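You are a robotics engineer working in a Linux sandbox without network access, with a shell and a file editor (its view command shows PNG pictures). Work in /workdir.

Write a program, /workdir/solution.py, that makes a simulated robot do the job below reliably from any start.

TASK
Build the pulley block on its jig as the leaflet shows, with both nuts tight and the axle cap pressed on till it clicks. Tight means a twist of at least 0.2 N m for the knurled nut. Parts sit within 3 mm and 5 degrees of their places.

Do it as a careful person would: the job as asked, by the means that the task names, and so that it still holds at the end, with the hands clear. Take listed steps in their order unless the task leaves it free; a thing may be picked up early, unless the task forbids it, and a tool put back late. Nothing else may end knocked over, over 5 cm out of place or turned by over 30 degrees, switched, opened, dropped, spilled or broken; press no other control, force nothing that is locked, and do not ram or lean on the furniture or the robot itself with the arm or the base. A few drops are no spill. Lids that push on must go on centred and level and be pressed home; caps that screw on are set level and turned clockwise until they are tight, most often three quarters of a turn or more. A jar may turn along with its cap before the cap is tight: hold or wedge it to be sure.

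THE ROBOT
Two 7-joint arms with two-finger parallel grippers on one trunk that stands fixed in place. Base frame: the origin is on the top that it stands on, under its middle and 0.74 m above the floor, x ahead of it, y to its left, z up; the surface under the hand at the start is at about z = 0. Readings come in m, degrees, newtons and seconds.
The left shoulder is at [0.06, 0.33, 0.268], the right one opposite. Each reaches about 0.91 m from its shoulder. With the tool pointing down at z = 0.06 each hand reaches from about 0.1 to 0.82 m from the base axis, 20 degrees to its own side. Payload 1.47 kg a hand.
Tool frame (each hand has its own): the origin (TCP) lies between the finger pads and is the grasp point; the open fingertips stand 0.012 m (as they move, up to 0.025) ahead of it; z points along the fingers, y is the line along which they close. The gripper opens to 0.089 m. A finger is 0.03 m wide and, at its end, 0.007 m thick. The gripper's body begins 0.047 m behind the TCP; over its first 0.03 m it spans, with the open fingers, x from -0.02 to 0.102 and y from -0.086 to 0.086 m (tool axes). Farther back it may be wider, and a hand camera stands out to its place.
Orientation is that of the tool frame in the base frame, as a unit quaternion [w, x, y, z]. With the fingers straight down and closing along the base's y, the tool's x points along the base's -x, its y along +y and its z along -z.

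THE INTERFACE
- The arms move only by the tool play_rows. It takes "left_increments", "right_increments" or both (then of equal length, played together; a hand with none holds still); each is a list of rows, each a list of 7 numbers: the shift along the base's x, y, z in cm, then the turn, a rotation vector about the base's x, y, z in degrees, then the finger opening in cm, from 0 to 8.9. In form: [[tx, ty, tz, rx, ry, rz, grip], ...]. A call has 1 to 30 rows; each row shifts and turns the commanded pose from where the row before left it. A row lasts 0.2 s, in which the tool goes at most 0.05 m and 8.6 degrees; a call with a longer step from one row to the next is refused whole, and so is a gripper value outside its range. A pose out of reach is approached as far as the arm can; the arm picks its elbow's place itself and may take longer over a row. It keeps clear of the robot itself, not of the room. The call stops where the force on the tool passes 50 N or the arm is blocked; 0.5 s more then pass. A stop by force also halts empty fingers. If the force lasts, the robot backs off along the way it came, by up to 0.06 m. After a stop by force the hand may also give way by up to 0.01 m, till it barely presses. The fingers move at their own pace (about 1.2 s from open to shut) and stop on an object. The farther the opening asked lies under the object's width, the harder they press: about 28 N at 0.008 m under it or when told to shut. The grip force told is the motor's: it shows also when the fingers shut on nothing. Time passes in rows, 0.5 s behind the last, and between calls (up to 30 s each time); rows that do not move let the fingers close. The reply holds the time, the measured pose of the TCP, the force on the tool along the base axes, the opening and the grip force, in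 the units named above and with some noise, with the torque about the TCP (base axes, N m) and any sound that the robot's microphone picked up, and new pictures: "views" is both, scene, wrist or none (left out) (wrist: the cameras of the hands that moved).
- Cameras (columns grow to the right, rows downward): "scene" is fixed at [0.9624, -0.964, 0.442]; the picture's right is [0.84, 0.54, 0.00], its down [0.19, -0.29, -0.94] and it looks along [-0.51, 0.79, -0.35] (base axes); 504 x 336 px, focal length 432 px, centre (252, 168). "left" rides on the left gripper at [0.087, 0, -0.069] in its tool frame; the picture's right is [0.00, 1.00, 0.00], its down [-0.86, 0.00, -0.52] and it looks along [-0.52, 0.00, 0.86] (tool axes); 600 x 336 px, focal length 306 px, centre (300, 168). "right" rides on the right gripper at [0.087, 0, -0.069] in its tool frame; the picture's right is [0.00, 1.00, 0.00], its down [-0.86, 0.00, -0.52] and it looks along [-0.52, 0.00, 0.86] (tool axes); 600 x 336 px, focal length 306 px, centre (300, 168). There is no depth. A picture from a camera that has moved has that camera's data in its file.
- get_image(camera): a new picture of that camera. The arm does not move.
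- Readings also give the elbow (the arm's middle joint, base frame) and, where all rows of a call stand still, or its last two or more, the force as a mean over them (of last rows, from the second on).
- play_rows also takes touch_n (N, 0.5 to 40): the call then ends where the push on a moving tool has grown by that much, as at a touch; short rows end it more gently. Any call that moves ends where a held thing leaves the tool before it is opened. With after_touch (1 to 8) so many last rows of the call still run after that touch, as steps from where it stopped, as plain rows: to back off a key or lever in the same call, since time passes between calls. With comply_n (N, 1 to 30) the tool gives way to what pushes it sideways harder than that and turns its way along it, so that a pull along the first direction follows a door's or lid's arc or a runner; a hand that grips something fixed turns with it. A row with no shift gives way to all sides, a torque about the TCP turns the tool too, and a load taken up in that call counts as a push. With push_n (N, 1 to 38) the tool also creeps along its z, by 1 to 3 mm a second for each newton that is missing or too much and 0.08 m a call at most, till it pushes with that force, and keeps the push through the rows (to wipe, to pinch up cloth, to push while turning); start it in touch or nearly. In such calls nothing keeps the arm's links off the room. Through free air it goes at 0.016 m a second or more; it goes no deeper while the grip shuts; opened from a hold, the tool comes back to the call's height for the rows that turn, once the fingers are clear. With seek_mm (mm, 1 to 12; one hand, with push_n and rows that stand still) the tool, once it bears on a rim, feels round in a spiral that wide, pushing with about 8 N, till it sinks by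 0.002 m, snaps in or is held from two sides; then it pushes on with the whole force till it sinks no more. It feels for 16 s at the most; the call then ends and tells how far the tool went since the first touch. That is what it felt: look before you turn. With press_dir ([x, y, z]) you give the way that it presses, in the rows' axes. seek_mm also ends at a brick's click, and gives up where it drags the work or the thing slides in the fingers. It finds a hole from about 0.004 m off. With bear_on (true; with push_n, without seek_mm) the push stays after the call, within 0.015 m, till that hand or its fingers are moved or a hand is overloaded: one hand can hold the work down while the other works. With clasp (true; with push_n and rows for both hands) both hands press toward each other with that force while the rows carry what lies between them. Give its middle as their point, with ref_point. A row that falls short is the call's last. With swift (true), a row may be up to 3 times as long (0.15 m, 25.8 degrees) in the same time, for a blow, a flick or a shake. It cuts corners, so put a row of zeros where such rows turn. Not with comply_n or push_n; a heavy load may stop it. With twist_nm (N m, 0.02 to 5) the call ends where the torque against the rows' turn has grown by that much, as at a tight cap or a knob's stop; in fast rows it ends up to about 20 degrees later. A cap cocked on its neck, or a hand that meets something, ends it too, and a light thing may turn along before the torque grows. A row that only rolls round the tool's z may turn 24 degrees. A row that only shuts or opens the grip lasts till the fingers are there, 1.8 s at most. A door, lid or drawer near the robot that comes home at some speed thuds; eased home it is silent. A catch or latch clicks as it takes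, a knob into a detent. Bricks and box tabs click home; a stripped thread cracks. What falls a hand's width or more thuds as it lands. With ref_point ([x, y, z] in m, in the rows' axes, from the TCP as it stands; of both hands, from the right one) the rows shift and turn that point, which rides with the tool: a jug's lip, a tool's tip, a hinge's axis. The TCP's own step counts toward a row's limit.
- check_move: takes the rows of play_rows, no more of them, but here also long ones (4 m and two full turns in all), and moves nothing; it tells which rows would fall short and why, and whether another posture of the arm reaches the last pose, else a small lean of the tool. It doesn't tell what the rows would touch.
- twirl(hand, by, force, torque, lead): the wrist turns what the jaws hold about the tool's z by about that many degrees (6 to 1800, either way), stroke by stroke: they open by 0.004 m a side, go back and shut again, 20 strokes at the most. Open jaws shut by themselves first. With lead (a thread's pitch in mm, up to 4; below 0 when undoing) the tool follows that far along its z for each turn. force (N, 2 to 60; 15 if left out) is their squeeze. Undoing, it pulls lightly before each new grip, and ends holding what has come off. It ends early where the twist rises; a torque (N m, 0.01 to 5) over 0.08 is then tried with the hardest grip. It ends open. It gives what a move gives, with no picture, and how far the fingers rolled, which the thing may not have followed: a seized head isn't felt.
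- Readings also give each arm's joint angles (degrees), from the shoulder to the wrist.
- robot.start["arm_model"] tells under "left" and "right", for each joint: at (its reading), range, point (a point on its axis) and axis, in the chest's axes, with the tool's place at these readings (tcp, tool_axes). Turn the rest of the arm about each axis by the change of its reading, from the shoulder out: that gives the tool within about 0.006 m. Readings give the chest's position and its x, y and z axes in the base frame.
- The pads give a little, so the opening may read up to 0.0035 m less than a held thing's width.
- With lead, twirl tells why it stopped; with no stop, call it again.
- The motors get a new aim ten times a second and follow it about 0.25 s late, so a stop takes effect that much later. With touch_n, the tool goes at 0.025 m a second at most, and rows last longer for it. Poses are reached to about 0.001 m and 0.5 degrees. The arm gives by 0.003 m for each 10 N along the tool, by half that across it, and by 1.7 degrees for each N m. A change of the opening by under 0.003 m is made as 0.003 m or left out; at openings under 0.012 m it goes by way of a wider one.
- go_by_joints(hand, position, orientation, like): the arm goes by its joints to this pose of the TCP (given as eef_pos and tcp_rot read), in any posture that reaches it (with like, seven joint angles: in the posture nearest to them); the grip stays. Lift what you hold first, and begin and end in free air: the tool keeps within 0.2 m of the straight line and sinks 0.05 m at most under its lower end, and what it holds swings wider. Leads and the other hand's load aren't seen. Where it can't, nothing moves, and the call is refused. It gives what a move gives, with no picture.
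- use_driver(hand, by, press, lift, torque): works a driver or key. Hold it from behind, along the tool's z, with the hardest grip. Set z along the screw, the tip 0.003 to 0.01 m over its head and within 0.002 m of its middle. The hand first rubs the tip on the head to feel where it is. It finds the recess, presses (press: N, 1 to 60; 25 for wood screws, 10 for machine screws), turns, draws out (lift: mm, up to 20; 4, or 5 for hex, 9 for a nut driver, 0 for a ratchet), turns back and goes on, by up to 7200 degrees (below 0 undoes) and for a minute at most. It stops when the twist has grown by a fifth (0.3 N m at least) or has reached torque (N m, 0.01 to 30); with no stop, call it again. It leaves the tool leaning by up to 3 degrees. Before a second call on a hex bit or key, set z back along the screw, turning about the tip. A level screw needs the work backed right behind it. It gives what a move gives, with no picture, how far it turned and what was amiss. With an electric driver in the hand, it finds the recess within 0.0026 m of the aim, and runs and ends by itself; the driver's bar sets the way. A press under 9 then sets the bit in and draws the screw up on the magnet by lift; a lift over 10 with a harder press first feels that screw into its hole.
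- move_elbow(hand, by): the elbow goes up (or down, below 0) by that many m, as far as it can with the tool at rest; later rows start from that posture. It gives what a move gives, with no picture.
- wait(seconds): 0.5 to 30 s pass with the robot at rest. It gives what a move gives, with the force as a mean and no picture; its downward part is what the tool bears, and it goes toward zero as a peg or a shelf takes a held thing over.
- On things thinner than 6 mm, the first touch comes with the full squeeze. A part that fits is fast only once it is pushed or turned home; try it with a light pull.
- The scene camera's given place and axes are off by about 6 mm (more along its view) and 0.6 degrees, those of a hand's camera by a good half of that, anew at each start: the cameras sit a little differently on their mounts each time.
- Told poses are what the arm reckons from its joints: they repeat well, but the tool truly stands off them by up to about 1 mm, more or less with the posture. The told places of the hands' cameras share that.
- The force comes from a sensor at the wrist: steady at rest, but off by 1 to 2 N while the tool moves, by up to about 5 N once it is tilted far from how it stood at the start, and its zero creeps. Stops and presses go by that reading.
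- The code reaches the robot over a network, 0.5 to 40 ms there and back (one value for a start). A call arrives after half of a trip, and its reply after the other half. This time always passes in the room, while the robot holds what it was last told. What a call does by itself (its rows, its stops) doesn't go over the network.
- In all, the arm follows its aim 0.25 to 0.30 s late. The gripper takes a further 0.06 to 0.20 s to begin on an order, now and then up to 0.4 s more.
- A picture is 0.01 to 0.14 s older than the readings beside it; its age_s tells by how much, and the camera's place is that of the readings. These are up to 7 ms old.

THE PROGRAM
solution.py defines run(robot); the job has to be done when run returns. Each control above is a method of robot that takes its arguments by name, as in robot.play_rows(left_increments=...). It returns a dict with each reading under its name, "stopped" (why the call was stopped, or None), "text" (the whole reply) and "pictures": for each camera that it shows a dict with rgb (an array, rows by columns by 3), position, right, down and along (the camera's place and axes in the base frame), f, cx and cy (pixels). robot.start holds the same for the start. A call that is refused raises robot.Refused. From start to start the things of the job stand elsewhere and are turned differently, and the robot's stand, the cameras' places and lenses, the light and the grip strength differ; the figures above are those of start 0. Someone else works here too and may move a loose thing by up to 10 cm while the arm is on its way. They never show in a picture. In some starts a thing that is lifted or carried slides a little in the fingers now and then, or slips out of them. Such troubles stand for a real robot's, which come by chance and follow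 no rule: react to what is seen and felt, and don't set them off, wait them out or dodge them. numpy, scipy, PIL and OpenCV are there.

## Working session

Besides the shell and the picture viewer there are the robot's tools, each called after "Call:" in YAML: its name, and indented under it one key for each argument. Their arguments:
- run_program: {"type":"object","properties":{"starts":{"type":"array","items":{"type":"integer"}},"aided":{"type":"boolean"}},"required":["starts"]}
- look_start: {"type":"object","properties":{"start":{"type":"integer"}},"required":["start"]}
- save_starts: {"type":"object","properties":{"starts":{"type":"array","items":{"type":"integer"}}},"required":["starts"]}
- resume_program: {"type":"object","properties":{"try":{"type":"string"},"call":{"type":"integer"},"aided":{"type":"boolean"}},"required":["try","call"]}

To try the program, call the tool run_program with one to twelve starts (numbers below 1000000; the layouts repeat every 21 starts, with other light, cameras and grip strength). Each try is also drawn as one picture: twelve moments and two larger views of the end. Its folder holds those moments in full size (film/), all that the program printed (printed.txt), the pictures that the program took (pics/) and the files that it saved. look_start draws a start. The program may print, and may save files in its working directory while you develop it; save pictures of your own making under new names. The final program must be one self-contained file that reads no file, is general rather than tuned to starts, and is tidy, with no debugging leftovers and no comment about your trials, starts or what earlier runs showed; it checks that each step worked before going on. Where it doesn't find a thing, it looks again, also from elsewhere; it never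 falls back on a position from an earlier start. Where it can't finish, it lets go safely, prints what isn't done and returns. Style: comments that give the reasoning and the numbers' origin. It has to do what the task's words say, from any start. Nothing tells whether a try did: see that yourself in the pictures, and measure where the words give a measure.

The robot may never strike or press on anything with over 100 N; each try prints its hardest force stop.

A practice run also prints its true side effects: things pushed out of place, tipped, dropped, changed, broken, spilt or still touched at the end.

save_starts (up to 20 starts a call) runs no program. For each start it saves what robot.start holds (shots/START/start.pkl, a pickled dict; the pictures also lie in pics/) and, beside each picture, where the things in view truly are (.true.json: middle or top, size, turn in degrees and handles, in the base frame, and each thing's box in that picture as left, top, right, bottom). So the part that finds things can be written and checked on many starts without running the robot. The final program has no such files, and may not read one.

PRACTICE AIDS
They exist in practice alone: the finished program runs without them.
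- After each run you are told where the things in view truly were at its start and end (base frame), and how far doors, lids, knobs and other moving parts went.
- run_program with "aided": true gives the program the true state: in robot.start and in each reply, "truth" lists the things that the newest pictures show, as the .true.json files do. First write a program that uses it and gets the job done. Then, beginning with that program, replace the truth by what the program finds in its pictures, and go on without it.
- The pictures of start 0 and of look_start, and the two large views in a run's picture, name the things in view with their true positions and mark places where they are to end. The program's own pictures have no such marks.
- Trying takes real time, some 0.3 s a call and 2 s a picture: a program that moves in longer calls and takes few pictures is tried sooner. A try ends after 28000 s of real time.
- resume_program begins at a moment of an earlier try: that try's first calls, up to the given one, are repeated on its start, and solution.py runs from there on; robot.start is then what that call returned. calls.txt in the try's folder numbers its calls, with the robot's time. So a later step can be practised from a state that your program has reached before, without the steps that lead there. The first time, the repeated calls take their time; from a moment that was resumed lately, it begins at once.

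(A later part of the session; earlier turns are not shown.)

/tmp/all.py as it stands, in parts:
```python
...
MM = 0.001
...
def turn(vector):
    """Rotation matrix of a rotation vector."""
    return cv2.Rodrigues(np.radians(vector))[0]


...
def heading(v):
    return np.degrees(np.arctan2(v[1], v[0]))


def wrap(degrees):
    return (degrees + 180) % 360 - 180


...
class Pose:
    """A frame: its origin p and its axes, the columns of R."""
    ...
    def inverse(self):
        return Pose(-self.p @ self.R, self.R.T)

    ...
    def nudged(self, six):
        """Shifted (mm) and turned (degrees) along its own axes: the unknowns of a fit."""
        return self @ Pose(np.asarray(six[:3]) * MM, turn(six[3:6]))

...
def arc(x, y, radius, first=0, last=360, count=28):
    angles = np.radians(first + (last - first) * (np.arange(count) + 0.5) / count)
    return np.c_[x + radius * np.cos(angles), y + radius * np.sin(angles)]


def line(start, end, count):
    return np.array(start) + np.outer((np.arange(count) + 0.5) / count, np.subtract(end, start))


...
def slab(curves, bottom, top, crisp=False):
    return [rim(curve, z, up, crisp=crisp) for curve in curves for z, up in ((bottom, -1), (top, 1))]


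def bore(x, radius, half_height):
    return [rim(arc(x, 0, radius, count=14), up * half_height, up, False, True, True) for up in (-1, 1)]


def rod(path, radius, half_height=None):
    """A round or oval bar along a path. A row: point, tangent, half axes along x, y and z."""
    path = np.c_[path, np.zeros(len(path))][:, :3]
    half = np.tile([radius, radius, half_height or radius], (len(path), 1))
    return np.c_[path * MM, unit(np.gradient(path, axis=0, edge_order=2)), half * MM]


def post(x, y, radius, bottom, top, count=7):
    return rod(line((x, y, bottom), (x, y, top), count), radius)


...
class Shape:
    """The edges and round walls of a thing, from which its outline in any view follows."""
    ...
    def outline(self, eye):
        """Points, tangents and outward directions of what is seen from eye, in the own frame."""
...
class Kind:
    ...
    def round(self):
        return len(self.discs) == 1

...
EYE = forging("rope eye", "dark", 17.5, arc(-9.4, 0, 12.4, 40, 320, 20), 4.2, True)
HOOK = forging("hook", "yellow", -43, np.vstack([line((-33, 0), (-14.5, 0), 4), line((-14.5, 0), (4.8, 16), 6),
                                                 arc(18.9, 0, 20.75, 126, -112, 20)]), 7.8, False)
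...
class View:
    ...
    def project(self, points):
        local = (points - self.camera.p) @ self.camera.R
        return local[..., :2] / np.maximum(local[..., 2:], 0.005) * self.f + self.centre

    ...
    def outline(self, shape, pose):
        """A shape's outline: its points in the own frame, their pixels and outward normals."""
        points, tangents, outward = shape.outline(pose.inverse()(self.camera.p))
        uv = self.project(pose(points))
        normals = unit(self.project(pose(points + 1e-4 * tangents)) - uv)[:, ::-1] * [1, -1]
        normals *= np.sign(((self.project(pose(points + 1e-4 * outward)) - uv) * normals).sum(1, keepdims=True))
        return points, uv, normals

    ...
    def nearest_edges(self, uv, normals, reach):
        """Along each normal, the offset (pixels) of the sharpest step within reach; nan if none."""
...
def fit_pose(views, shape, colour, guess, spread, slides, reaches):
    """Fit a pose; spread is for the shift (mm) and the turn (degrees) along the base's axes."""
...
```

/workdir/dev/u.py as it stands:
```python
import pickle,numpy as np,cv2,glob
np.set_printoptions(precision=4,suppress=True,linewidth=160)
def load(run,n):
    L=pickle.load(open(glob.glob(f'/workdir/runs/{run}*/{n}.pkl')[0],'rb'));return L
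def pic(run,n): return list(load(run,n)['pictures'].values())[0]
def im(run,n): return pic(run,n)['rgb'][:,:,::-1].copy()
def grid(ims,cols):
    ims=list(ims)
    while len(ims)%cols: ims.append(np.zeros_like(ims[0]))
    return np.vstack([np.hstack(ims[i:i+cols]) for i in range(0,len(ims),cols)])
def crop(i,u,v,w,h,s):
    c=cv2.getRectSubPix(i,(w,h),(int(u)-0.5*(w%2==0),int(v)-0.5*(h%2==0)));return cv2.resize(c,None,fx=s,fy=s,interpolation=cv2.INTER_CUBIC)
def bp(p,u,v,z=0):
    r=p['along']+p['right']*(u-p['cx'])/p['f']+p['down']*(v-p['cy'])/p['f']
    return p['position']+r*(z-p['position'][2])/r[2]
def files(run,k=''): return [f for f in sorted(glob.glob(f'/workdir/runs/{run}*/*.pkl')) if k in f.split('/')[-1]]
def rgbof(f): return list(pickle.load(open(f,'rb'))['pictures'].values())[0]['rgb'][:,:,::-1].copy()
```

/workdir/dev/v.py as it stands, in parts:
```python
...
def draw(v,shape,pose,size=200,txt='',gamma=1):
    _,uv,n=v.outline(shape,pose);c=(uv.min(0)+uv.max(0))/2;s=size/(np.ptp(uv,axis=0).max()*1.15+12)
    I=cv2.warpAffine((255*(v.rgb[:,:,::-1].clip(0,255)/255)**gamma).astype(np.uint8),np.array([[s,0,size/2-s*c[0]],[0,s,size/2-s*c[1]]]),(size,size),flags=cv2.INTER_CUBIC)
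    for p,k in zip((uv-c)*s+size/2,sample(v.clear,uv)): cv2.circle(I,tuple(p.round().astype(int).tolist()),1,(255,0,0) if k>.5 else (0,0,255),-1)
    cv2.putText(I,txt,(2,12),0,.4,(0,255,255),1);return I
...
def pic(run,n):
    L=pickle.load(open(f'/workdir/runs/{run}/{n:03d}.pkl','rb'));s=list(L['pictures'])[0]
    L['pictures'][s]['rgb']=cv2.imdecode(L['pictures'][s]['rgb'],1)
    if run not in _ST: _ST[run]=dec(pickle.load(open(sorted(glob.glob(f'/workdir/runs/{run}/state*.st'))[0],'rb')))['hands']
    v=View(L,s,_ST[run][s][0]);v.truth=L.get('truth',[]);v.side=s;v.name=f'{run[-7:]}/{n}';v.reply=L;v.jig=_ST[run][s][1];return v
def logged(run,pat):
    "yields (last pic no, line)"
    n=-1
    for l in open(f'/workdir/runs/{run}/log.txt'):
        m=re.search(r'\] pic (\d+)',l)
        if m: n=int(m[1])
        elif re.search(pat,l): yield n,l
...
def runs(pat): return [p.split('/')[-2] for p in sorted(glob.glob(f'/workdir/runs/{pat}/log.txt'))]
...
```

View /workdir/view/a.png

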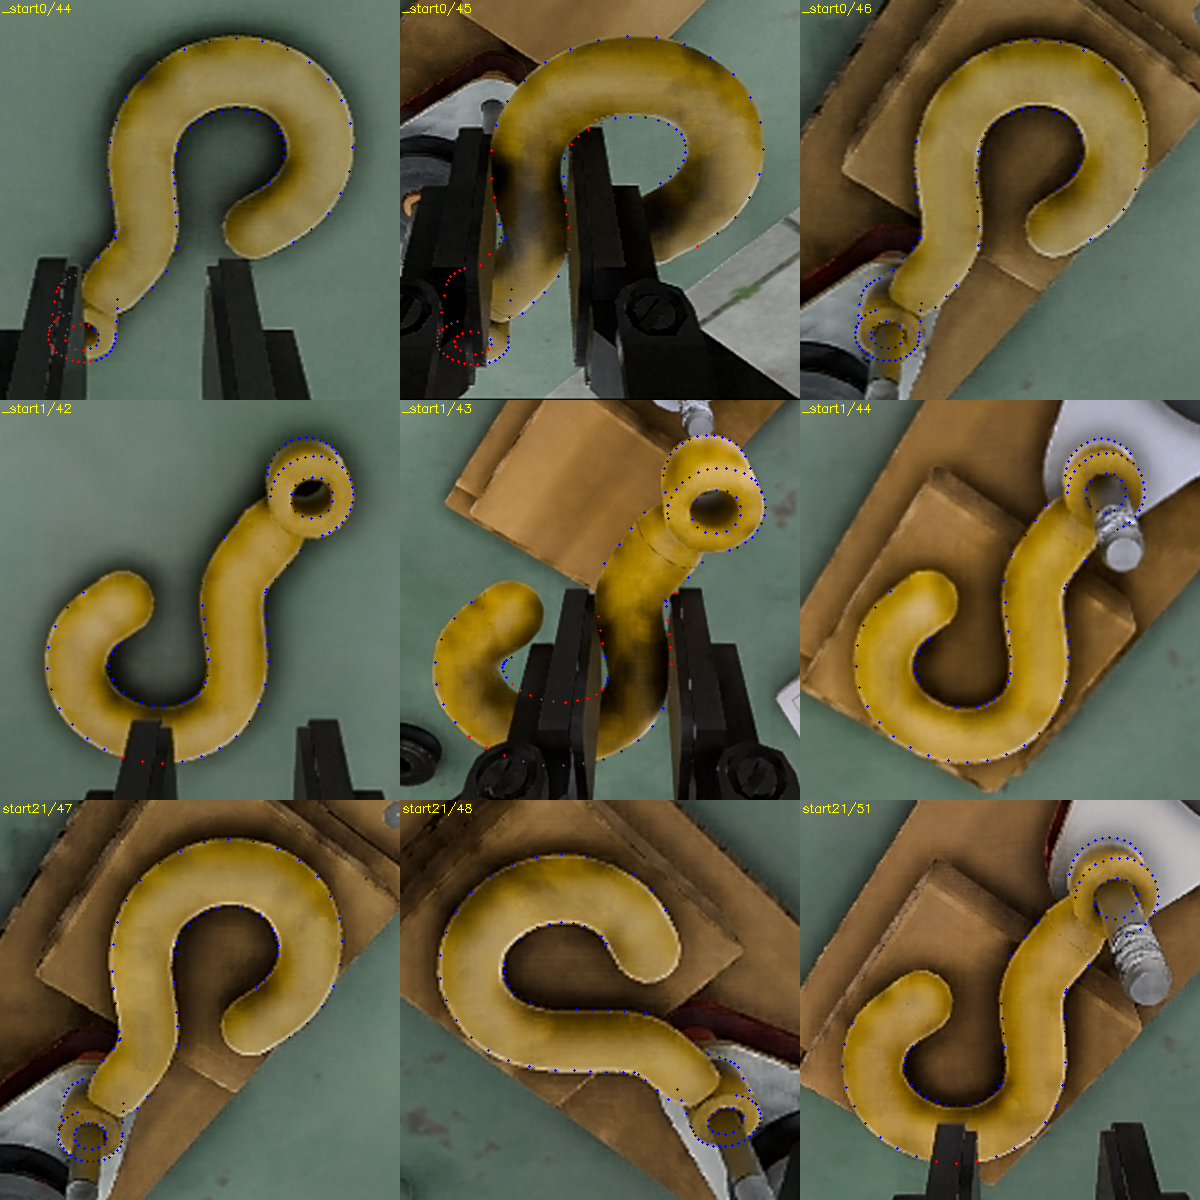

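```bash
cd /workdir/dev; cat > d3.py <<'E'
from v import *
def mk(name,p):
    if name=='hook':
        a,ang,cx,r,w,wn,br,hr,cy=p
        ang*=10;b=np.array([cx-r*np.sin(np.radians(ang)),cy+r*np.cos(np.radians(ang))])
        path=np.vstack([line((a+(b[0]-a)*.15,b[1]*.15), b, 6),arc(cx, cy, r, 90+ang, -125, 24)])
        return Shape(slab([arc(-43,0,br,50,310,24)],-8,8,True)+bore(-43,hr,8),[rod(line((-30,0),(-17,0),4),wn),rod(path,w),post(-43,0,br,-8,8,3)])
    cx,r,w,h,br,hr=p
    return Shape(slab([arc(17.5,0,br,-130,130,24)],-8,8,True)+bore(17.5,hr,8),[rod(arc(cx,0,r,40,320,20),w,h),post(17.5,0,br,-8,8,3)])
for name,k,p in (('hook',HOOK,[-14.5,3.9,18.9,20.75,7.8,7.5,8.8,4.5,0]),('eye',EYE,[-9.4,12.4,4.2,8,8.8,4.5])):
    p=np.array(p);EV=[]
    for run in runs('01[67]*'):
        for n,l in logged(run,rf'(study|inspect).*{name}\('):
            V=[pic(run,n)]+([pic(run,n-1)] if 'study' in l else [])
            t=[t for t in V[0].truth if name in t['name']]
            if not t or t[0]['tilt']>1 or .03<t[0]['centre'][2]<.1: continue
            T=Pose(np.array(t[0]['centre']),turn(Z*t[0]['yaw']));free=[0,1,5] if len(V)>1 else [0,1,2,5]
            EV.append([V,fit_pose(V,k.shape,k.colour,T,[2,2,.5*(len(V)==1),0,0,2],(),(3,2))[0],free,T])
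    for it in range(6):
        rows=[];rhs=[];N=len(p)+4*len(EV)
        for e,(V,P,free,T) in enumerate(EV):
            for v in V:
                pts,uv,nr=v.outline(mk(name,p),P);o=v.nearest_edges(uv,nr,3 if it<2 else 2);J=np.zeros((len(uv),N))
                for i in range(len(p)):
                    u2=v.outline(mk(name,p+1e-3*np.eye(len(p))[i]),P)[1]
                    if len(u2)==len(uv): J[:,i]=((u2-uv)*nr).sum(1)/1e-3
                for j,f in enumerate(free): J[:,len(p)+4*e+j]=((v.project(P.nudged(np.eye(6)[f]*.01)(pts))-uv)*nr).sum(1)/.01
                ok=np.isfinite(o);w=1/np.sqrt(1+(o[ok]/.6)**2);rows.append(J[ok]*w[:,None]);rhs.append(o[ok]*w)
            r=np.zeros((2,N));r[0,len(p)+4*e+len(free)-1]=2;b=[2*wrap(heading(T.R[:,0])-heading(P.R[:,0])),0]
            if len(free)==4: r[1,len(p)+4*e+2]=4;b[1]=4*(T.p[2]-P.p[2])/MM
            rows.append(r);rhs.append(b)
        J=np.vstack(rows);b=np.concatenate(rhs);d=np.linalg.solve(J.T@J+.05*np.eye(N),J.T@b);p+=d[:len(p)]
        for e,E in enumerate(EV):
            s=np.zeros(6);s[E[2]]=d[len(p)+4*e:][:len(E[2])];E[1]=E[1].nudged(s)
        print(name,len(EV),p.round(2),np.sqrt((b**2).mean()).round(3))
    print(np.mean([(E[3].inverse()@E[1]).p/MM for E in EV],0),np.mean([heading((E[3].inverse()@E[1]).R[:,0]) for E in EV]))
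    for sh in (k.shape,mk(name,p)): print([round(np.mean([fit_pose(V,sh,k.colour,P,[2,2,.5*(len(V)==1),0,0,2],(),(3,2,1.5))[1] for V,P,_,_ in EV if len(V)==c]),3) for c in (1,2)])
E
python d3.py; python - <<'E'
from v import *
out=[]
for run in ('016_start0','017_start1'):
  n=next(logged(run,'inspect.*eye'))[0]
  for n in (n-1,n,n+1):
    v=pic(run,n);t=[t for t in v.truth if 'eye' in t['name']][0]
    out.append(draw(v,EYE.shape,Pose(np.array(t['centre']),turn(Z*t['yaw'])),330,v.name,.6))
cv2.imwrite('../view/a.png',grid(out,3))
E
```

```text
hook 16 [-14.11   1.52  18.83  20.92   7.73   7.73   8.86   4.29  -0.07] 0.353
hook 16 [-14.62   1.98  18.89  20.91   7.71   7.8    8.88   4.22  -0.1 ] 0.333
hook 16 [-14.4    2.66  18.92  20.91   7.71   7.81   8.89   4.2   -0.11] 0.311
hook 16 [-13.96   3.74  18.93  20.91   7.7    7.82   8.89   4.2   -0.11] 0.311
hook 16 [-13.83   6.63  18.9   20.94   7.7    7.82   8.89   4.19  -0.11] 0.309
hook 16 [-15.86   6.89  18.84  20.97   7.69   7.83   8.9    4.19  -0.09] 0.333
[ 0.44   0.063 -0.036] -0.0035513885467507098
[np.float64(0.488), np.float64(0.774)]
[np.float64(0.526), np.float64(0.723)]
eye 18 [-9.4  12.48  4.31  8.23  8.75  4.56] 0.394
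eye 18 [-9.4  12.53  4.37  8.39  8.73  4.57] 0.38
eye 18 [-9.4  12.57  4.42  8.47  8.73  4.57] 0.356
eye 18 [-9.4  12.6   4.46  8.5   8.73  4.57] 0.352
eye 18 [-9.39 12.62  4.5   8.5   8.73  4.57] 0.351
eye 18 [-9.39 12.64  4.53  8.49  8.73  4.57] 0.35
[-0.086  0.018  0.04 ] -0.008272307396356485
[np.float64(0.481), np.float64(0.509)]
[np.float64(0.524), np.float64(0.527)]
```

View /workdir/view/a.png

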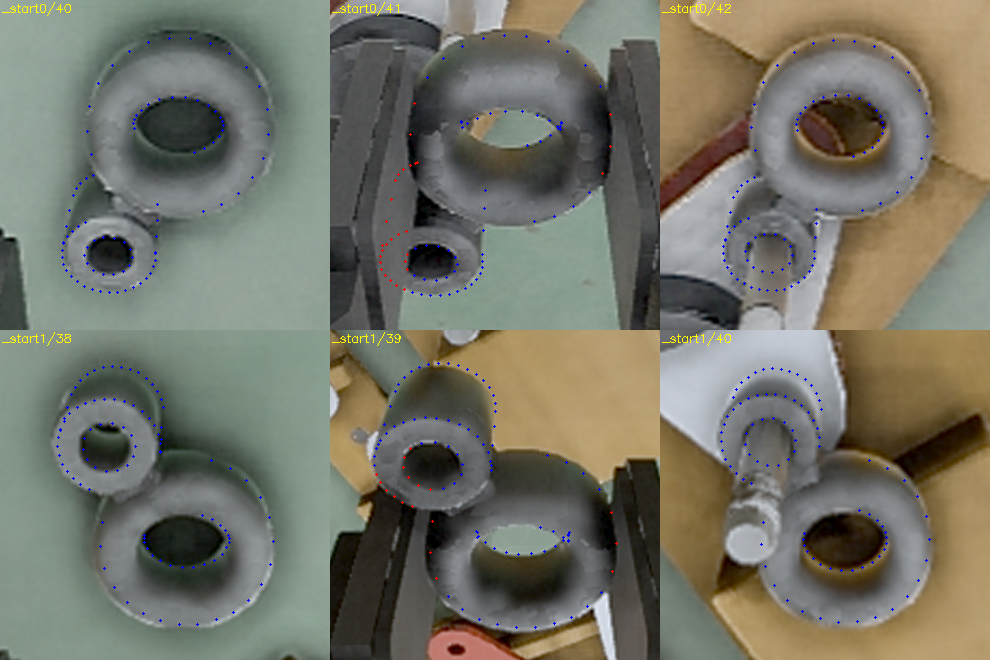

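```bash
cd /workdir; ls; ls dev src; wc -l src/*; cat dev/mk.sh; cat src/a_head.py src/b_arm.py
```

```text
__pycache__
dev
pics
runs
shots
solution.py
src
start0
view
dev:
ba0.py
base0.py
c1.py
c2.py
c3.py
c4.py
c5.py
c6.py
c7.py
cal.pkl
cal0.pkl
d1.py
d2.py
d3.py
ef.py
exp11.py
exp14.py
exp15.py
exp9.py
exp_common.py
fk.py
lay.py
lg.sh
mk.sh
mont.py
src_016
sum8.py
t.py
u.py
v.py
w1.py
wall.py
wrap.py
x_nonut.py
x_survey.py
x_wash.py

src:
a_head.py
b_arm.py
c_shapes.py
d_view.py
e_find.py
f_bench.py
g_plan.py
h_job.py
   82 src/a_head.py
  106 src/b_arm.py
  199 src/c_shapes.py
  210 src/d_view.py
  148 src/e_find.py
  131 src/f_bench.py
  179 src/g_plan.py
  427 src/h_job.py
 1482 total
#!/bin/bash
# mk.sh [extra files]: builds solution.py
cd /workdir; cat src/*.py "$@" > solution.py; python -m py_compile solution.py && wc -l solution.py
"""Builds the three-sheave pulley block on its jig, in the order of the leaflet.

Lengths are in m and angles in degrees unless a name or a factor MM says otherwise.
"""
from dataclasses import dataclass, field, replace
from itertools import product

import cv2
import numpy as np
from scipy.spatial.transform import Rotation

MM = 0.001
X, Y, Z = np.eye(3)


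class Trouble(Exception):
    """Something has not worked, and may be tried again."""


class Lost(Exception):
    """The job cannot be finished."""


def unit(v):
    return v / np.maximum(np.linalg.norm(v, axis=-1, keepdims=True), 1e-12)


def turn(vector):
    """Rotation matrix of a rotation vector."""
    return cv2.Rodrigues(np.radians(vector))[0]


def turn_between(start, end):
    """Rotation vector, in the base's axes, that takes one attitude to another."""
    return Rotation.from_matrix(end @ start.T).as_rotvec(degrees=True)


def angle(a, b, about):
    return np.degrees(np.arctan2(np.cross(a, b) @ about, a @ b))


def heading(v):
    return np.degrees(np.arctan2(v[1], v[0]))


def wrap(degrees):
    return (degrees + 180) % 360 - 180


def apart(a, b):
    """Distance as seen from above."""
    return np.hypot(a[0] - b[0], a[1] - b[1])


@dataclass(eq=False)
class Pose:
    """A frame: its origin p and its axes, the columns of R."""
    p: np.ndarray
    R: np.ndarray

    def __call__(self, points):
        return np.asarray(points) @ self.R.T + self.p

    def __matmul__(self, other):
        return Pose(self(other.p), self.R @ other.R)

    def inverse(self):
        return Pose(-self.p @ self.R, self.R.T)

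    def shifted(self, by):
        return Pose(self.p + by, self.R)

    def at_height(self, z):
        return Pose(np.array([self.p[0], self.p[1], z]), self.R)

    def nudged(self, six):
        """Shifted (mm) and turned (degrees) along its own axes: the unknowns of a fit."""
        return self @ Pose(np.asarray(six[:3]) * MM, turn(six[3:6]))

    @property
    def tilt(self):
        return np.degrees(np.arccos(np.clip(self.R[2, 2], -1, 1)))


# ---------------------------------------------------------------- the arms

SIDES = {"left": 1, "right": -1}
# From robot.start["arm_model"]: the two long links, the angle between each and its roll
# axis, and the TCP's offset from the wrist joint across and along the tool.
UPPER_ARM, UPPER_SKEW, FOREARM, FOREARM_SKEW = 0.2977, 10.16, 0.3513, 12.76
WRIST_ACROSS, WRIST_ALONG = 0.076, 0.247
# An elbow at x = -0.10 touches the wall behind the robot.
ELBOW_MIN_X = -0.045
WIDEST = 0.089


def attitude(yaw, pitch=0.0):
    """Fingers down, the camera's side (tool x) toward yaw; a pitch above 0 raises that side."""
    return turn(Z * yaw) @ np.diag([1.0, -1.0, -1.0]) @ turn(Y * pitch)


def tip_reach(opening):
    """How far the fingertips stand ahead of the TCP; felt against the bench at each opening."""
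    return MM * np.interp(opening / MM, [0, 14, 24, 34, 52, 58, 70, 89],
                          [24.1, 25.0, 25.1, 24.6, 22.4, 21.3, 18.6, 12.3])


def shoulder(side):
    return np.array([0.06, 0.33 * SIDES[side], 0.268])


@dataclass(eq=False)
class Posture:
    joints: list
    wrist: np.ndarray


def posture(side, pose):
    """The posture for this pose with the elbow straight above the line from shoulder to
    wrist, where it is clear of the leaflet; None if that is near a limit or the wall."""
    sign, along = SIDES[side], pose.R[:, 2]
    flange = pose.p - shoulder(side) - WRIST_ALONG * along
    across = unit(np.cross(along, np.cross(Z, flange)))
    for _ in range(1 if along[2] < -0.9999 else 6):
        wrist = flange - WRIST_ACROSS * across
        span = np.linalg.norm(wrist)
        if not 0.14 < span < 0.64:
            return None
        out = unit(wrist * [1, 1, 0])
        hinge = np.cross(Z, out)
        slope = angle(Z, wrist, hinge)
        upper = slope - np.degrees(np.arccos((UPPER_ARM**2 + span**2 - FOREARM**2) / (2 * UPPER_ARM * span)))
        lower = slope + np.degrees(np.arccos((FOREARM**2 + span**2 - UPPER_ARM**2) / (2 * FOREARM * span)))
        forearm = turn(hinge * (lower + FOREARM_SKEW)) @ Z
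        wrist_hinge = unit(np.cross(forearm, along))
        across = np.cross(along, wrist_hinge)
    joints = [-sign * heading(out), upper - UPPER_SKEW, 0.0, lower + FOREARM_SKEW - upper + UPPER_SKEW,
              -sign * angle(hinge, wrist_hinge, forearm), angle(forearm, along, wrist_hinge),
              -sign * angle(across, pose.R[:, 0], along)]
    elbow_x = shoulder(side)[0] + UPPER_ARM * np.sin(np.radians(upper)) * out[0]
    fits = (elbow_x > ELBOW_MIN_X and abs(joints[0]) < 80 and joints[3] < 177 and joints[5] < 150
            and abs(joints[4]) < min(110, 3 * (joints[5] - 12)) and abs(joints[6]) < 168)
    return Posture([float(j) for j in joints], wrist + shoulder(side)) if fits else None


class Arm:
    """One arm: its moves in absolute poses, and its latest readings."""

    def __init__(self, robot, side):
        self.robot, self.side = robot, side
        self.read(robot.start)
        self.aim, self.opening = self.pose, WIDEST

    def read(self, reply):
        w, x, y, z = reply[self.side + "_tcp_rot"]
        self.pose = Pose(np.array(reply[self.side + "_eef_pos"], float), Rotation.from_quat([x, y, z, w]).as_matrix())
        self.width = reply[self.side + "_grip_width"]
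        self.force = np.array(reply[self.side + "_force"], float)
        self.reply, self.stopped = reply, reply.get("stopped")
        if self.stopped:
            self.aim = self.pose

    def fly(self, pose):
        """A long move. It goes by the joints, since over long rows the elbow sinks sideways."""
        like = posture(self.side, pose)
        if like is None:
            raise Trouble("a pose is out of reach")
        x, y, z, w = Rotation.from_matrix(pose.R).as_quat().tolist()
        self.read(self.robot.go_by_joints(hand=self.side, position=pose.p.tolist(), orientation=[w, x, y, z],
                                          like=like.joints))
        if self.stopped:
            raise Trouble(self.stopped)
        self.aim = pose

    def move(self, pose=None, opening=None, step=0.03, hold=0, **options):
        """A straight move of at most step a row, then hold still rows. True if nothing stopped it."""
        pose = pose or self.aim
        self.opening = self.opening if opening is None else float(np.clip(opening, 0, WIDEST))
        shift, spin = pose.p - self.aim.p, turn_between(self.aim.R, pose.R)
        count = int(np.ceil(max(np.linalg.norm(shift) / step, np.linalg.norm(spin) / 7, 0.5) - 1e-6))
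        rows = [[*(shift * 100 / count).tolist(), *(spin / count).tolist(), self.opening * 100]] * count
        rows += [[0.0] * 6 + [self.opening * 100]] * hold
        self.aim = pose
        for first in range(0, len(rows), 30):
            self.read(self.robot.play_rows(**{self.side + "_increments": rows[first:first + 30]}, **options))
            if self.stopped:
                return False
        return True
```

```bash
cd /workdir; cat src/c_shapes.py src/d_view.py
```

```text
# ---------------------------------------------------------------- the things
# Sizes were measured in the hand cameras' pictures and with the jaws. Outlines are given in mm.

def arc(x, y, radius, first=0, last=360, count=28):
    angles = np.radians(first + (last - first) * (np.arange(count) + 0.5) / count)
    return np.c_[x + radius * np.cos(angles), y + radius * np.sin(angles)]


def line(start, end, count):
    return np.array(start) + np.outer((np.arange(count) + 0.5) / count, np.subtract(end, start))


def rim(curve, z, up, outer=True, crisp=False, hole=False):
    """The edge between a level face and its wall; the curve runs counter-clockwise. An outer
    edge shows where it bounds the thing, a crisp one wherever its face is in view.
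    A row: point, tangent, the face's normal, the wall's normal, outer, crisp."""
    tangent = np.c_[unit(np.gradient(curve, axis=0, edge_order=2)), np.zeros(len(curve))]
    wall = np.cross(tangent, Z) * (-1 if hole else 1)
    each = np.ones((len(curve), 1))
    return np.c_[curve * MM, each * z * MM, tangent, each * Z * up, wall, each * [outer, crisp]]


def slab(curves, bottom, top, crisp=False):
    return [rim(curve, z, up, crisp=crisp) for curve in curves for z, up in ((bottom, -1), (top, 1))]


def bore(x, radius, half_height):
    return [rim(arc(x, 0, radius, count=14), up * half_height, up, False, True, True) for up in (-1, 1)]


def rod(path, radius, half_height=None):
    """A round or oval bar along a path. A row: point, tangent, half axes along x, y and z."""
    path = np.c_[path, np.zeros(len(path))][:, :3]
    half = np.tile([radius, radius, half_height or radius], (len(path), 1))
    return np.c_[path * MM, unit(np.gradient(path, axis=0, edge_order=2)), half * MM]


def post(x, y, radius, bottom, top, count=7):
    return rod(line((x, y, bottom), (x, y, top), count), radius)


def board(x, y, half_x, half_y, top):
    corners = np.array([[1, 1], [-1, 1], [-1, -1], [1, -1], [1, 1]]) * [half_x, half_y] + [x, y]
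    return slab([line(a, b, 12) for a, b in zip(corners, corners[1:])], 0, top)


def sheet(x, y, half_x, half_y, top, spacing):
    """Points all over a level rectangle, its edges included."""
    steps = [np.linspace(-half, half, int(2 * half / spacing) + 2) for half in (half_x, half_y)]
    return (np.array(list(product(*steps, [top]))) + [x, y, 0]) * MM


def column(foot, radius, top):
    """Points all round an upright cylinder, given in m."""
    return np.array([[x, y, z] for (x, y), z in product(arc(foot[0], foot[1], radius), np.linspace(0, top, 12))])


def cover(discs, points):
    """How far (mm) points of a part's frame lie outside its discs; below 0 is inside."""
    discs = np.array(discs)
    return (np.linalg.norm(points[..., None, :2] / MM - discs[:, :2], axis=-1) - discs[:, 2]).min(-1)


class Shape:
    """The edges and round walls of a thing, from which its outline in any view follows."""

    def __init__(self, rims, rods=()):
        self.rims = np.vstack(rims)
        self.rods = np.vstack(rods) if rods else np.zeros((0, 9))

    def outline(self, eye):
        """Points, tangents and outward directions of what is seen from eye, in the own frame."""
        point, tangent, face, wall, outer, crisp = np.hsplit(self.rims, [3, 6, 9, 12, 13])
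        sight = unit(eye - point)
        face_seen, wall_seen = (face * sight).sum(1), (wall * sight).sum(1)
        keep = outer[:, 0] * (face_seen * wall_seen < 0) + crisp[:, 0] * (face_seen > 0.3) > 0
        middle, along, half = np.hsplit(self.rods, [3, 6])
        normal = unit(np.cross(along, eye - middle))
        offset = half * unit(half * normal)
        sideways = np.tile(np.abs((along * unit(eye - middle)).sum(1)) < 0.93, 2)
        return (np.vstack([point[keep], np.vstack([middle + offset, middle - offset])[sideways]]),
                np.vstack([tangent[keep], np.vstack([along, along])[sideways]]),
                np.vstack([(wall + face * outer)[keep], np.vstack([normal, -normal])[sideways]]))


@dataclass(eq=False)
class Kind:
    """A kind of part. Its frame lies at half its height, z along its bore, x along its length."""
    name: str
    colour: str
    height: float
    shape: Shape
    discs: list                 # (x, y, radius) in mm, which together cover it as seen from above
    hole: tuple = (0, 0, 0)     # where the bore is that goes on the pin
    two_faced: bool = True      # either face may be up

    @property
    def round(self):
        return len(self.discs) == 1

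    @property
    def radius(self):
        return MM * max(np.hypot(x, y) + r for x, y, r in self.discs)


def ring(name, colour, radius, hole, height, rim_height, walled):
    half = rim_height / 2
    shape = Shape(slab([arc(0, 0, radius)], -half, half, crisp=height > 5) + bore(0, hole, height / 2),
                  [post(0, 0, radius, -half, half, 5)] if walled else [])
    return Kind(name, colour, height * MM, shape, [(0, 0, radius)])


PITCH = 0.048                       # from the axle to each stud
AXLE_TOP, STUD_TOP, CHEEK_TOP = 0.096, 0.104, 0.028


def plate_outline():
    """The hull of a circle of 29 mm in the middle and one of 14 mm at each end."""
    slant = np.degrees(np.arccos((29 - 14.1) / 47.6))
    normal = np.array([np.cos(np.radians(slant)), np.sin(np.radians(slant))])
    flank = line([47.6, 0] + 14.1 * normal, 29 * normal, 10)
    half = [arc(47.6, 0, 14.1, -slant, slant, 10), flank, arc(0, 0, 29, slant, 180 - slant, 4), flank[::-1] * [-1, 1]]
    return half + [-curve for curve in half]


def plate(name, colour, height, two_faced):
    holes = [edge for x in (-48, 0, 48) for edge in bore(x, 4.4, height / 2)]
    discs = [(x, 0, 29 - abs(x) * 14.9 / 47.6) for x in np.linspace(-47.6, 47.6, 13)]
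    return Kind(name, colour, height * MM, Shape(slab(plate_outline(), -height / 2, height / 2) + holes), discs,
                two_faced=two_faced)


def forging(name, colour, boss_x, path, radius, two_faced):
    """A bent bar, 16 mm high, with a boss of 18 mm that goes on a stud."""
    free = (50, 310) if boss_x < 0 else (-130, 130)
    rims = slab([arc(boss_x, 0, 8.8, *free, 24)], -8, 8, crisp=True) + bore(boss_x, 4.5, 8)
    discs = [(boss_x, 0, 9)] + [(x, y, radius) for x, y in path]
    return Kind(name, colour, 0.016, Shape(rims, [rod(path, radius, 8), post(boss_x, 0, 8.8, -8, 8, 3)]), discs,
                (boss_x * MM, 0, 0), two_faced)


BUSH = ring("bush", "bronze", 7.8, 4.3, 16, 15, True)
SPACER = ring("spacer", "steel", 6.8, 4.4, 16, 15.6, True)
SHEAVE = ring("sheave", "dark", 25.9, 8.8, 14.4, 13, False)
WASHER = ring("washer", "steel", 12, 4.3, 1.6, 1.6, False)
DIVIDER = plate("divider", "white", 3, True)
CHEEK = plate("outer cheek", "red", 4, False)
EYE = forging("rope eye", "dark", 17.5, arc(-9.4, 0, 12.4, 40, 320, 20), 4.2, True)
HOOK = forging("hook", "yellow", -43, np.vstack([line((-33, 0), (-14.5, 0), 4), line((-14.5, 0), (4.8, 16), 6),
                                                 arc(18.9, 0, 20.75, 126, -112, 20)]), 7.8, False)
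# The nut is a knurled disc on a short collar; the cap is closed and bevelled at its top.
NUT = Kind("nut", "yellow", 0.014, Shape(
    slab([arc(0, 0, 13.5)], -1.5, 6.5, crisp=True) + bore(0, 4.3, 6.5) + [rim(arc(0, 0, 8), -7, -1, False, True)],
    [post(0, 0, 13.5, -1.5, 6.5, 3)]), [(0, 0, 13.5)], two_faced=False)
CAP = Kind("cap", "dark", 0.015, Shape(
    slab([arc(0, 0, 8.6, count=16)], -7, 4) + [rim(arc(0, 0, 7), 7.5, 1, crisp=True)] + 2 * bore(0, 4.4, 7)[:1],
    [post(0, 0, 8.6, -7, 4, 4)]), [(0, 0, 8.9)], two_faced=False)
KINDS = (BUSH, SPACER, SHEAVE, WASHER, DIVIDER, CHEEK, EYE, HOOK, NUT, CAP)

# The fixtures have their frames on the bench, x along their length. A box: x, y, half sizes, top.
JIG_BOXES = [(0, 0, 170, 45, 12), (0, 0, 150, 45, 24), (-110, -4, 36, 37, 47), (110, -4, 36, 37, 47)]
PLATE_RACK_BOXES = [(0, 0, 140, 50, 6), (0, -24, 140, 5, 18), (0, 24, 140, 5, 18)]
WASHER_RACK_BOXES = [(0, 0, 59, 20, 5), (-30, 0, 5, 20, 15), (30, 0, 5, 20, 15)]
PINS = [(-48, STUD_TOP / MM), (0, AXLE_TOP / MM), (48, STUD_TOP / MM)]
STUDDED_CHEEK = Shape(slab(plate_outline(), 24, 28) + [rim(arc(x, 0, 3, count=20), top, 1) for x, top in PINS],
                      [post(x, 0, 4, 34, top - 3, 14) for x, top in PINS])


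@dataclass(eq=False)
class Part:
    kind: Kind
    pose: Pose
    score: float = 0.0
    sure: bool = False      # measured from two places, or put there by the robot

    def points(self):
        """Points all over its two faces."""
        face = np.vstack([arc(x, y, r * share, count=int(2 * r * share + 4))
                          for (x, y, r), share in product(self.kind.discs, (0.5, 1))]) * MM
        return self.pose(np.vstack([np.c_[face, np.full(len(face), up * self.kind.height / 2)] for up in (-1, 1)]))

    def contains(self, point):
        local = self.pose.inverse()(point)
        return cover(self.kind.discs, local) < 1 and abs(local[2]) < self.kind.height / 2 + 0.0003


@dataclass(eq=False)
class Fixture:
    """The jig or a rack. The first of its boxes is its board."""
    boxes: list
    pose: Pose

    def points(self):
        return self.pose(np.vstack([sheet(*box, 2.5) for box in self.boxes]))

    def spans(self, points, margin):
        return (np.abs(self.pose.inverse()(points)[..., :2]) < np.multiply(self.boxes[0][2:4], MM) + margin).all(-1)


# ---------------------------------------------------------------- pictures

# The hand camera in the tool frame, as told. The true one is fitted at each start.
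MOUNT = Pose(np.array([0.0866, 0, -0.069]), turn(Y * -31.13) @ turn(Z * 90))
BENCH_COLOUR = np.float32([0.83, 1.0, 0.885]) * 120    # the bench's green where the leaflet is white
CELL = 0.002
GRID_X, GRID_Y = np.meshgrid(np.arange(0.06, 0.74, CELL), np.arange(-0.72, 0.72, CELL), indexing="ij")


def ramp(value, zero, one):
    return np.clip((value - zero) / (one - zero), 0, 1)


def sample(image, uv, how=cv2.INTER_LINEAR):
    uv = uv.astype(np.float32)
    flat = uv.ndim == 2
    values = cv2.remap(image, uv[None] if flat else uv, None, how)
    return values[0] if flat else values


def colour_maps(rgb):
    """How well each pixel fits each material, from 0 to 1. The warm ones are told apart by
    hue, which a reflection of the lamps does not change."""
    red, green, blue = cv2.split(cv2.GaussianBlur(rgb, (0, 0), 0.7) + 6)
    most = np.maximum(np.maximum(red, green), blue)
    warmth = (red - blue) / most
    hue = (green - blue) / np.maximum(red - blue, 1)        # 0 is red, 1 is yellow
    greenness = (green - 0.5 * red - 0.5 * blue) / most
    grey = ramp(greenness, 0.085, 0.045) * ramp(warmth, 0.3, 0.18)
    warm = ramp(warmth, 0.2, 0.35)
    return {
        "bench": ramp(greenness, 0.03, 0.06) * ramp(warmth, 0.12, 0.06),
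        "red": warm * ramp(hue, 0.3, 0.2),
        "wood": warm * ramp(hue, 0.3, 0.4) * ramp(hue, 0.8, 0.7),
        "bronze": warm * ramp(hue, 0.2, 0.3) * ramp(hue, 0.68, 0.56),
        "yellow": warm * ramp(hue, 0.58, 0.68),
        "white": grey * ramp(green, 90, 120),
        "steel": grey * ramp(green, 45, 85),
        "dark": np.maximum(grey * ramp(green, 150, 110), ramp(most, 50, 35)),
    }


class View:
    """A hand camera's picture, balanced on the bench's colour, with the camera's place."""

    def __init__(self, reply, side, lens):
        picture = reply["pictures"][side]
        axes = Rotation.from_matrix(np.c_[picture["right"], picture["down"], picture["along"]]).as_matrix()
        self.tool = Pose(np.array(reply[side + "_eef_pos"], float), axes @ MOUNT.R.T)
        self.told_f, self.centre = picture["f"], np.array([picture["cx"], picture["cy"]]) - 0.5
        self.width = reply[side + "_grip_width"]
        rgb = np.asarray(picture["rgb"], np.float32)
        pixels = rgb[::4, ::4].reshape(-1, 3)
        bench = pixels[(pixels[:, 1] > 0.53 * (pixels[:, 0] + pixels[:, 2])) & (pixels[:, 1] > np.maximum(pixels[:, 0], 40))]
        if len(bench) > 0.08 * len(pixels):
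            lens.gains = BENCH_COLOUR / np.median(bench, axis=0)
        self.rgb = rgb * lens.gains
        self.maps = colour_maps(self.rgb)
        self.lab = cv2.GaussianBlur(cv2.cvtColor(self.rgb / 300, cv2.COLOR_RGB2Lab) * np.float32([1, 1.5, 1.5]), (0, 0), 0.6)
        # Each pixel's edge direction as (cos 2a, sin 2a), shorter where the edge is faint.
        du, dv = cv2.Sobel(self.lab, -1, 1, 0) / 8, cv2.Sobel(self.lab, -1, 0, 1) / 8
        uu, vv, uv = (du * du).sum(2), (dv * dv).sum(2), (du * dv).sum(2)
        self.grain = np.dstack([uu - vv, 2 * uv]) / (uu + vv + 6)[..., None]
        self.correct(lens.errors)
        self.mask_fingers()

    def correct(self, errors):
        """Apply the mount's errors: shift (mm), turn (degrees), focal length (percent)."""
        self.camera = (self.tool @ MOUNT).nudged(errors)
        self.f = self.told_f * (1 + errors[6] / 100)

    def mask(self, corners):
        """Disregard the pixels that this convex body takes up."""
        corners = corners[(corners - self.camera.p) @ self.camera.R[:, 2] > 0.02]
        if len(corners):
            hull = cv2.convexHull(self.project(corners).round().astype(np.int32))
            cv2.polylines(cv2.fillConvexPoly(self.clear, hull, 0), [hull], True, 0, 2)

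    def mask_fingers(self):
        self.clear = np.zeros(self.rgb.shape[:2], np.float32)
        self.clear[3:-3, 3:-3] = 1
        tip, inner = tip_reach(self.width), self.width / 2
        for sign, (back, thick, wide) in product((1, -1), FINGER_STEPS):
            across = (sign * inner, sign * (inner + thick + MM))
            self.mask(self.tool(list(product((-wide, wide), across, (tip - back + MM, -0.03)))))

    def project(self, points):
        local = (points - self.camera.p) @ self.camera.R
        return local[..., :2] / np.maximum(local[..., 2:], 0.005) * self.f + self.centre

    def ray(self, uv):
        return unit(self.camera.R @ np.append((uv - self.centre) / self.f, 1))

    def sees(self, point):
        return sample(self.clear, self.project(point[None]))[0] > 0.5

    def from_above(self, colour, z):
        """A colour map laid on the bench's grid at height z, and which cells are in view."""
        uv = self.project(np.dstack([GRID_X, GRID_Y, np.full_like(GRID_X, z)]))
        return sample(self.maps[colour] * self.clear, uv), sample(self.clear, uv)

    def outline(self, shape, pose):
        """A shape's outline: its points in the own frame, their pixels and outward normals."""
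        points, tangents, outward = shape.outline(pose.inverse()(self.camera.p))
        uv = self.project(pose(points))
        normals = unit(self.project(pose(points + 1e-4 * tangents)) - uv)[:, ::-1] * [1, -1]
        normals *= np.sign(((self.project(pose(points + 1e-4 * outward)) - uv) * normals).sum(1, keepdims=True))
        return points, uv, normals

    def support(self, uv, normals, colour):
        """For outline points: is there an edge of that direction, and that colour inside it?"""
        double = np.stack([normals[..., 0]**2 - normals[..., 1]**2, 2 * normals[..., 0] * normals[..., 1]], -1)
        clear = sample(self.clear, uv)
        return (sample(self.grain, uv) * double).sum(-1) * clear, sample(self.maps[colour], uv - 2.2 * normals) * clear

    def slide(self, uv, normals, colour, reach):
        """The shift within reach (pixels) at which a whole outline fits best."""
        steps = np.linspace(-reach, reach, min(2 * int(reach / 1.5) + 1, 35))
        shifts = np.array(list(product(steps, steps)))
        edge, inside = self.support(uv + shifts[:, None], normals, colour)
        outside = sample(self.maps[colour], uv + shifts[:, None] + 3 * normals)
        return shifts[(edge + 0.6 * inside - 0.4 * outside).mean(1).argmax()]

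    def nearest_edges(self, uv, normals, reach):
        """Along each normal, the offset (pixels) of the sharpest step within reach; nan if none."""
        steps = np.arange(-reach - 0.75, reach + 0.76, 0.25)
        path = uv[:, None] + steps[:, None] * normals[:, None]
        beside = (normals[:, ::-1] * [0.7, -0.7])[:, None]
        profile = sum(sample(self.lab, path + k * beside, cv2.INTER_CUBIC) for k in (-1, 0, 1)) / 3
        slope = np.linalg.norm(profile[:, 4:] - profile[:, :-4], axis=2)
        before, peak, after = slope[:, :-2], slope[:, 1:-1], slope[:, 2:]
        height = np.where((peak >= before) & (peak > after), peak, 0)
        at = np.arange(len(uv)), height.argmax(1)
        offset = steps[3:-3][at[1]] + 0.125 * (after - before)[at] / np.maximum((2 * peak - before - after)[at], 1e-6)
        return np.where((height[at] > 1.2) & (sample(self.clear, path).min(1) > 0.5), offset, np.nan)


# A finger from its tip upward: how far back each step begins, its thickness, its half width.
FINGER_STEPS = [(0, 0.007, 0.015), (0.017, 0.012, 0.015), (0.038, 0.018, 0.017)]


@dataclass
class Lens:
    """What is known about one hand's camera at this start."""
    errors: np.ndarray = field(default_factory=lambda: np.zeros(7))
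    gains: np.ndarray = field(default_factory=lambda: np.ones(3, np.float32))


def fit(views, shape, colour, place, spread, slides, reaches):
    """Fit an outline to the edges in some views. place(x) gives the pose for the unknowns x,
    which are expected within spread of 0. It goes in rounds, each with its reach in pixels:
    first the outline slides as a whole, then each point finds its own edge. Gives x and a
    score from 0 to 1. One more unknown takes up how much blur and shade make outlines grow."""
    free = np.flatnonzero(spread)
    x, growth = np.zeros(len(spread)), 0.0
    stiffness = np.diag(1 / np.append(np.asarray(spread, float)[free], 0.3)**2)
    for done, reach in enumerate(slides + reaches):
        pose, aims = place(x), []
        for view in views:
            points, uv, normals = view.outline(shape, pose)
            if done < len(slides):
                offset = normals @ view.slide(uv, normals, colour, reach)
            else:
                offset = view.nearest_edges(uv, normals, reach)
            ok = np.isfinite(offset)
            aims.append((view, points[ok], normals[ok], (uv * normals).sum(1)[ok] + offset[ok]))

        def misses(unknowns):
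            at = place(unknowns)
            return np.concatenate([(view.project(at(points)) * normals).sum(1) - aim for view, points, normals, aim in aims])

        miss = misses(x)
        slopes = np.array([(misses(x + 0.01 * e) - miss) / 0.01 for e in np.eye(len(x))[free]] + [np.ones(len(miss))]).T
        known, step = np.append(x[free], growth), np.zeros(len(free) + 1)
        for tolerance in np.maximum(0.35, reach * np.array([1, 0.5, 0.25, 0.2, 0.2])):
            weighted = slopes.T / (1 + ((miss + growth + slopes @ step) / tolerance)**2)
            step = -np.linalg.solve(weighted @ slopes + stiffness, weighted @ (miss + growth) + stiffness @ known)
        x[free] += step[:-1]
        growth += step[-1]
    pose, scores = place(x), []
    for view in views:
        _, uv, normals = view.outline(shape, pose)
        near = np.nan_to_num(np.exp(-0.5 * ((view.nearest_edges(uv, normals, 2) - np.clip(growth, -0.5, 0.5)) / 0.8)**2))
        edge, inside = view.support(uv, normals, colour)
        count = max(sample(view.clear, uv).sum(), 0.5 * len(uv))
        scores.append((edge.clip(0) * near).sum() / count * ramp(inside.sum() / count, -0.1, 0.5))
    return x, float(np.mean(scores))


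def fit_pose(views, shape, colour, guess, spread, slides, reaches):
    """Fit a pose; spread is for the shift (mm) and the turn (degrees) along the base's axes."""
    def place(x):
        return Pose(guess.p + x[:3] * MM, turn(x[3:]) @ guess.R)

    x, score = fit(views, shape, colour, place, spread, slides, reaches)
    return place(x), score


def calibrate(views, jig):
    """The camera's errors and the jig's pose together, from views of the studded cheek from
    all round. As the hand turns, the mount's error turns with it and the jig does not."""
    def place(x):
        for view in views:
            view.correct(x[3:])
        return jig.nudged([x[0], x[1], 0, 0, 0, x[2]])

    x, score = fit(views, STUDDED_CHEEK, "red", place, [20, 20, 3, 5, 5, 15, 0.5, 0.5, 0.5, 0.3], (40, 16, 8), (4, 2, 1.5, 1.5))
    return x[3:], place(x), score
```

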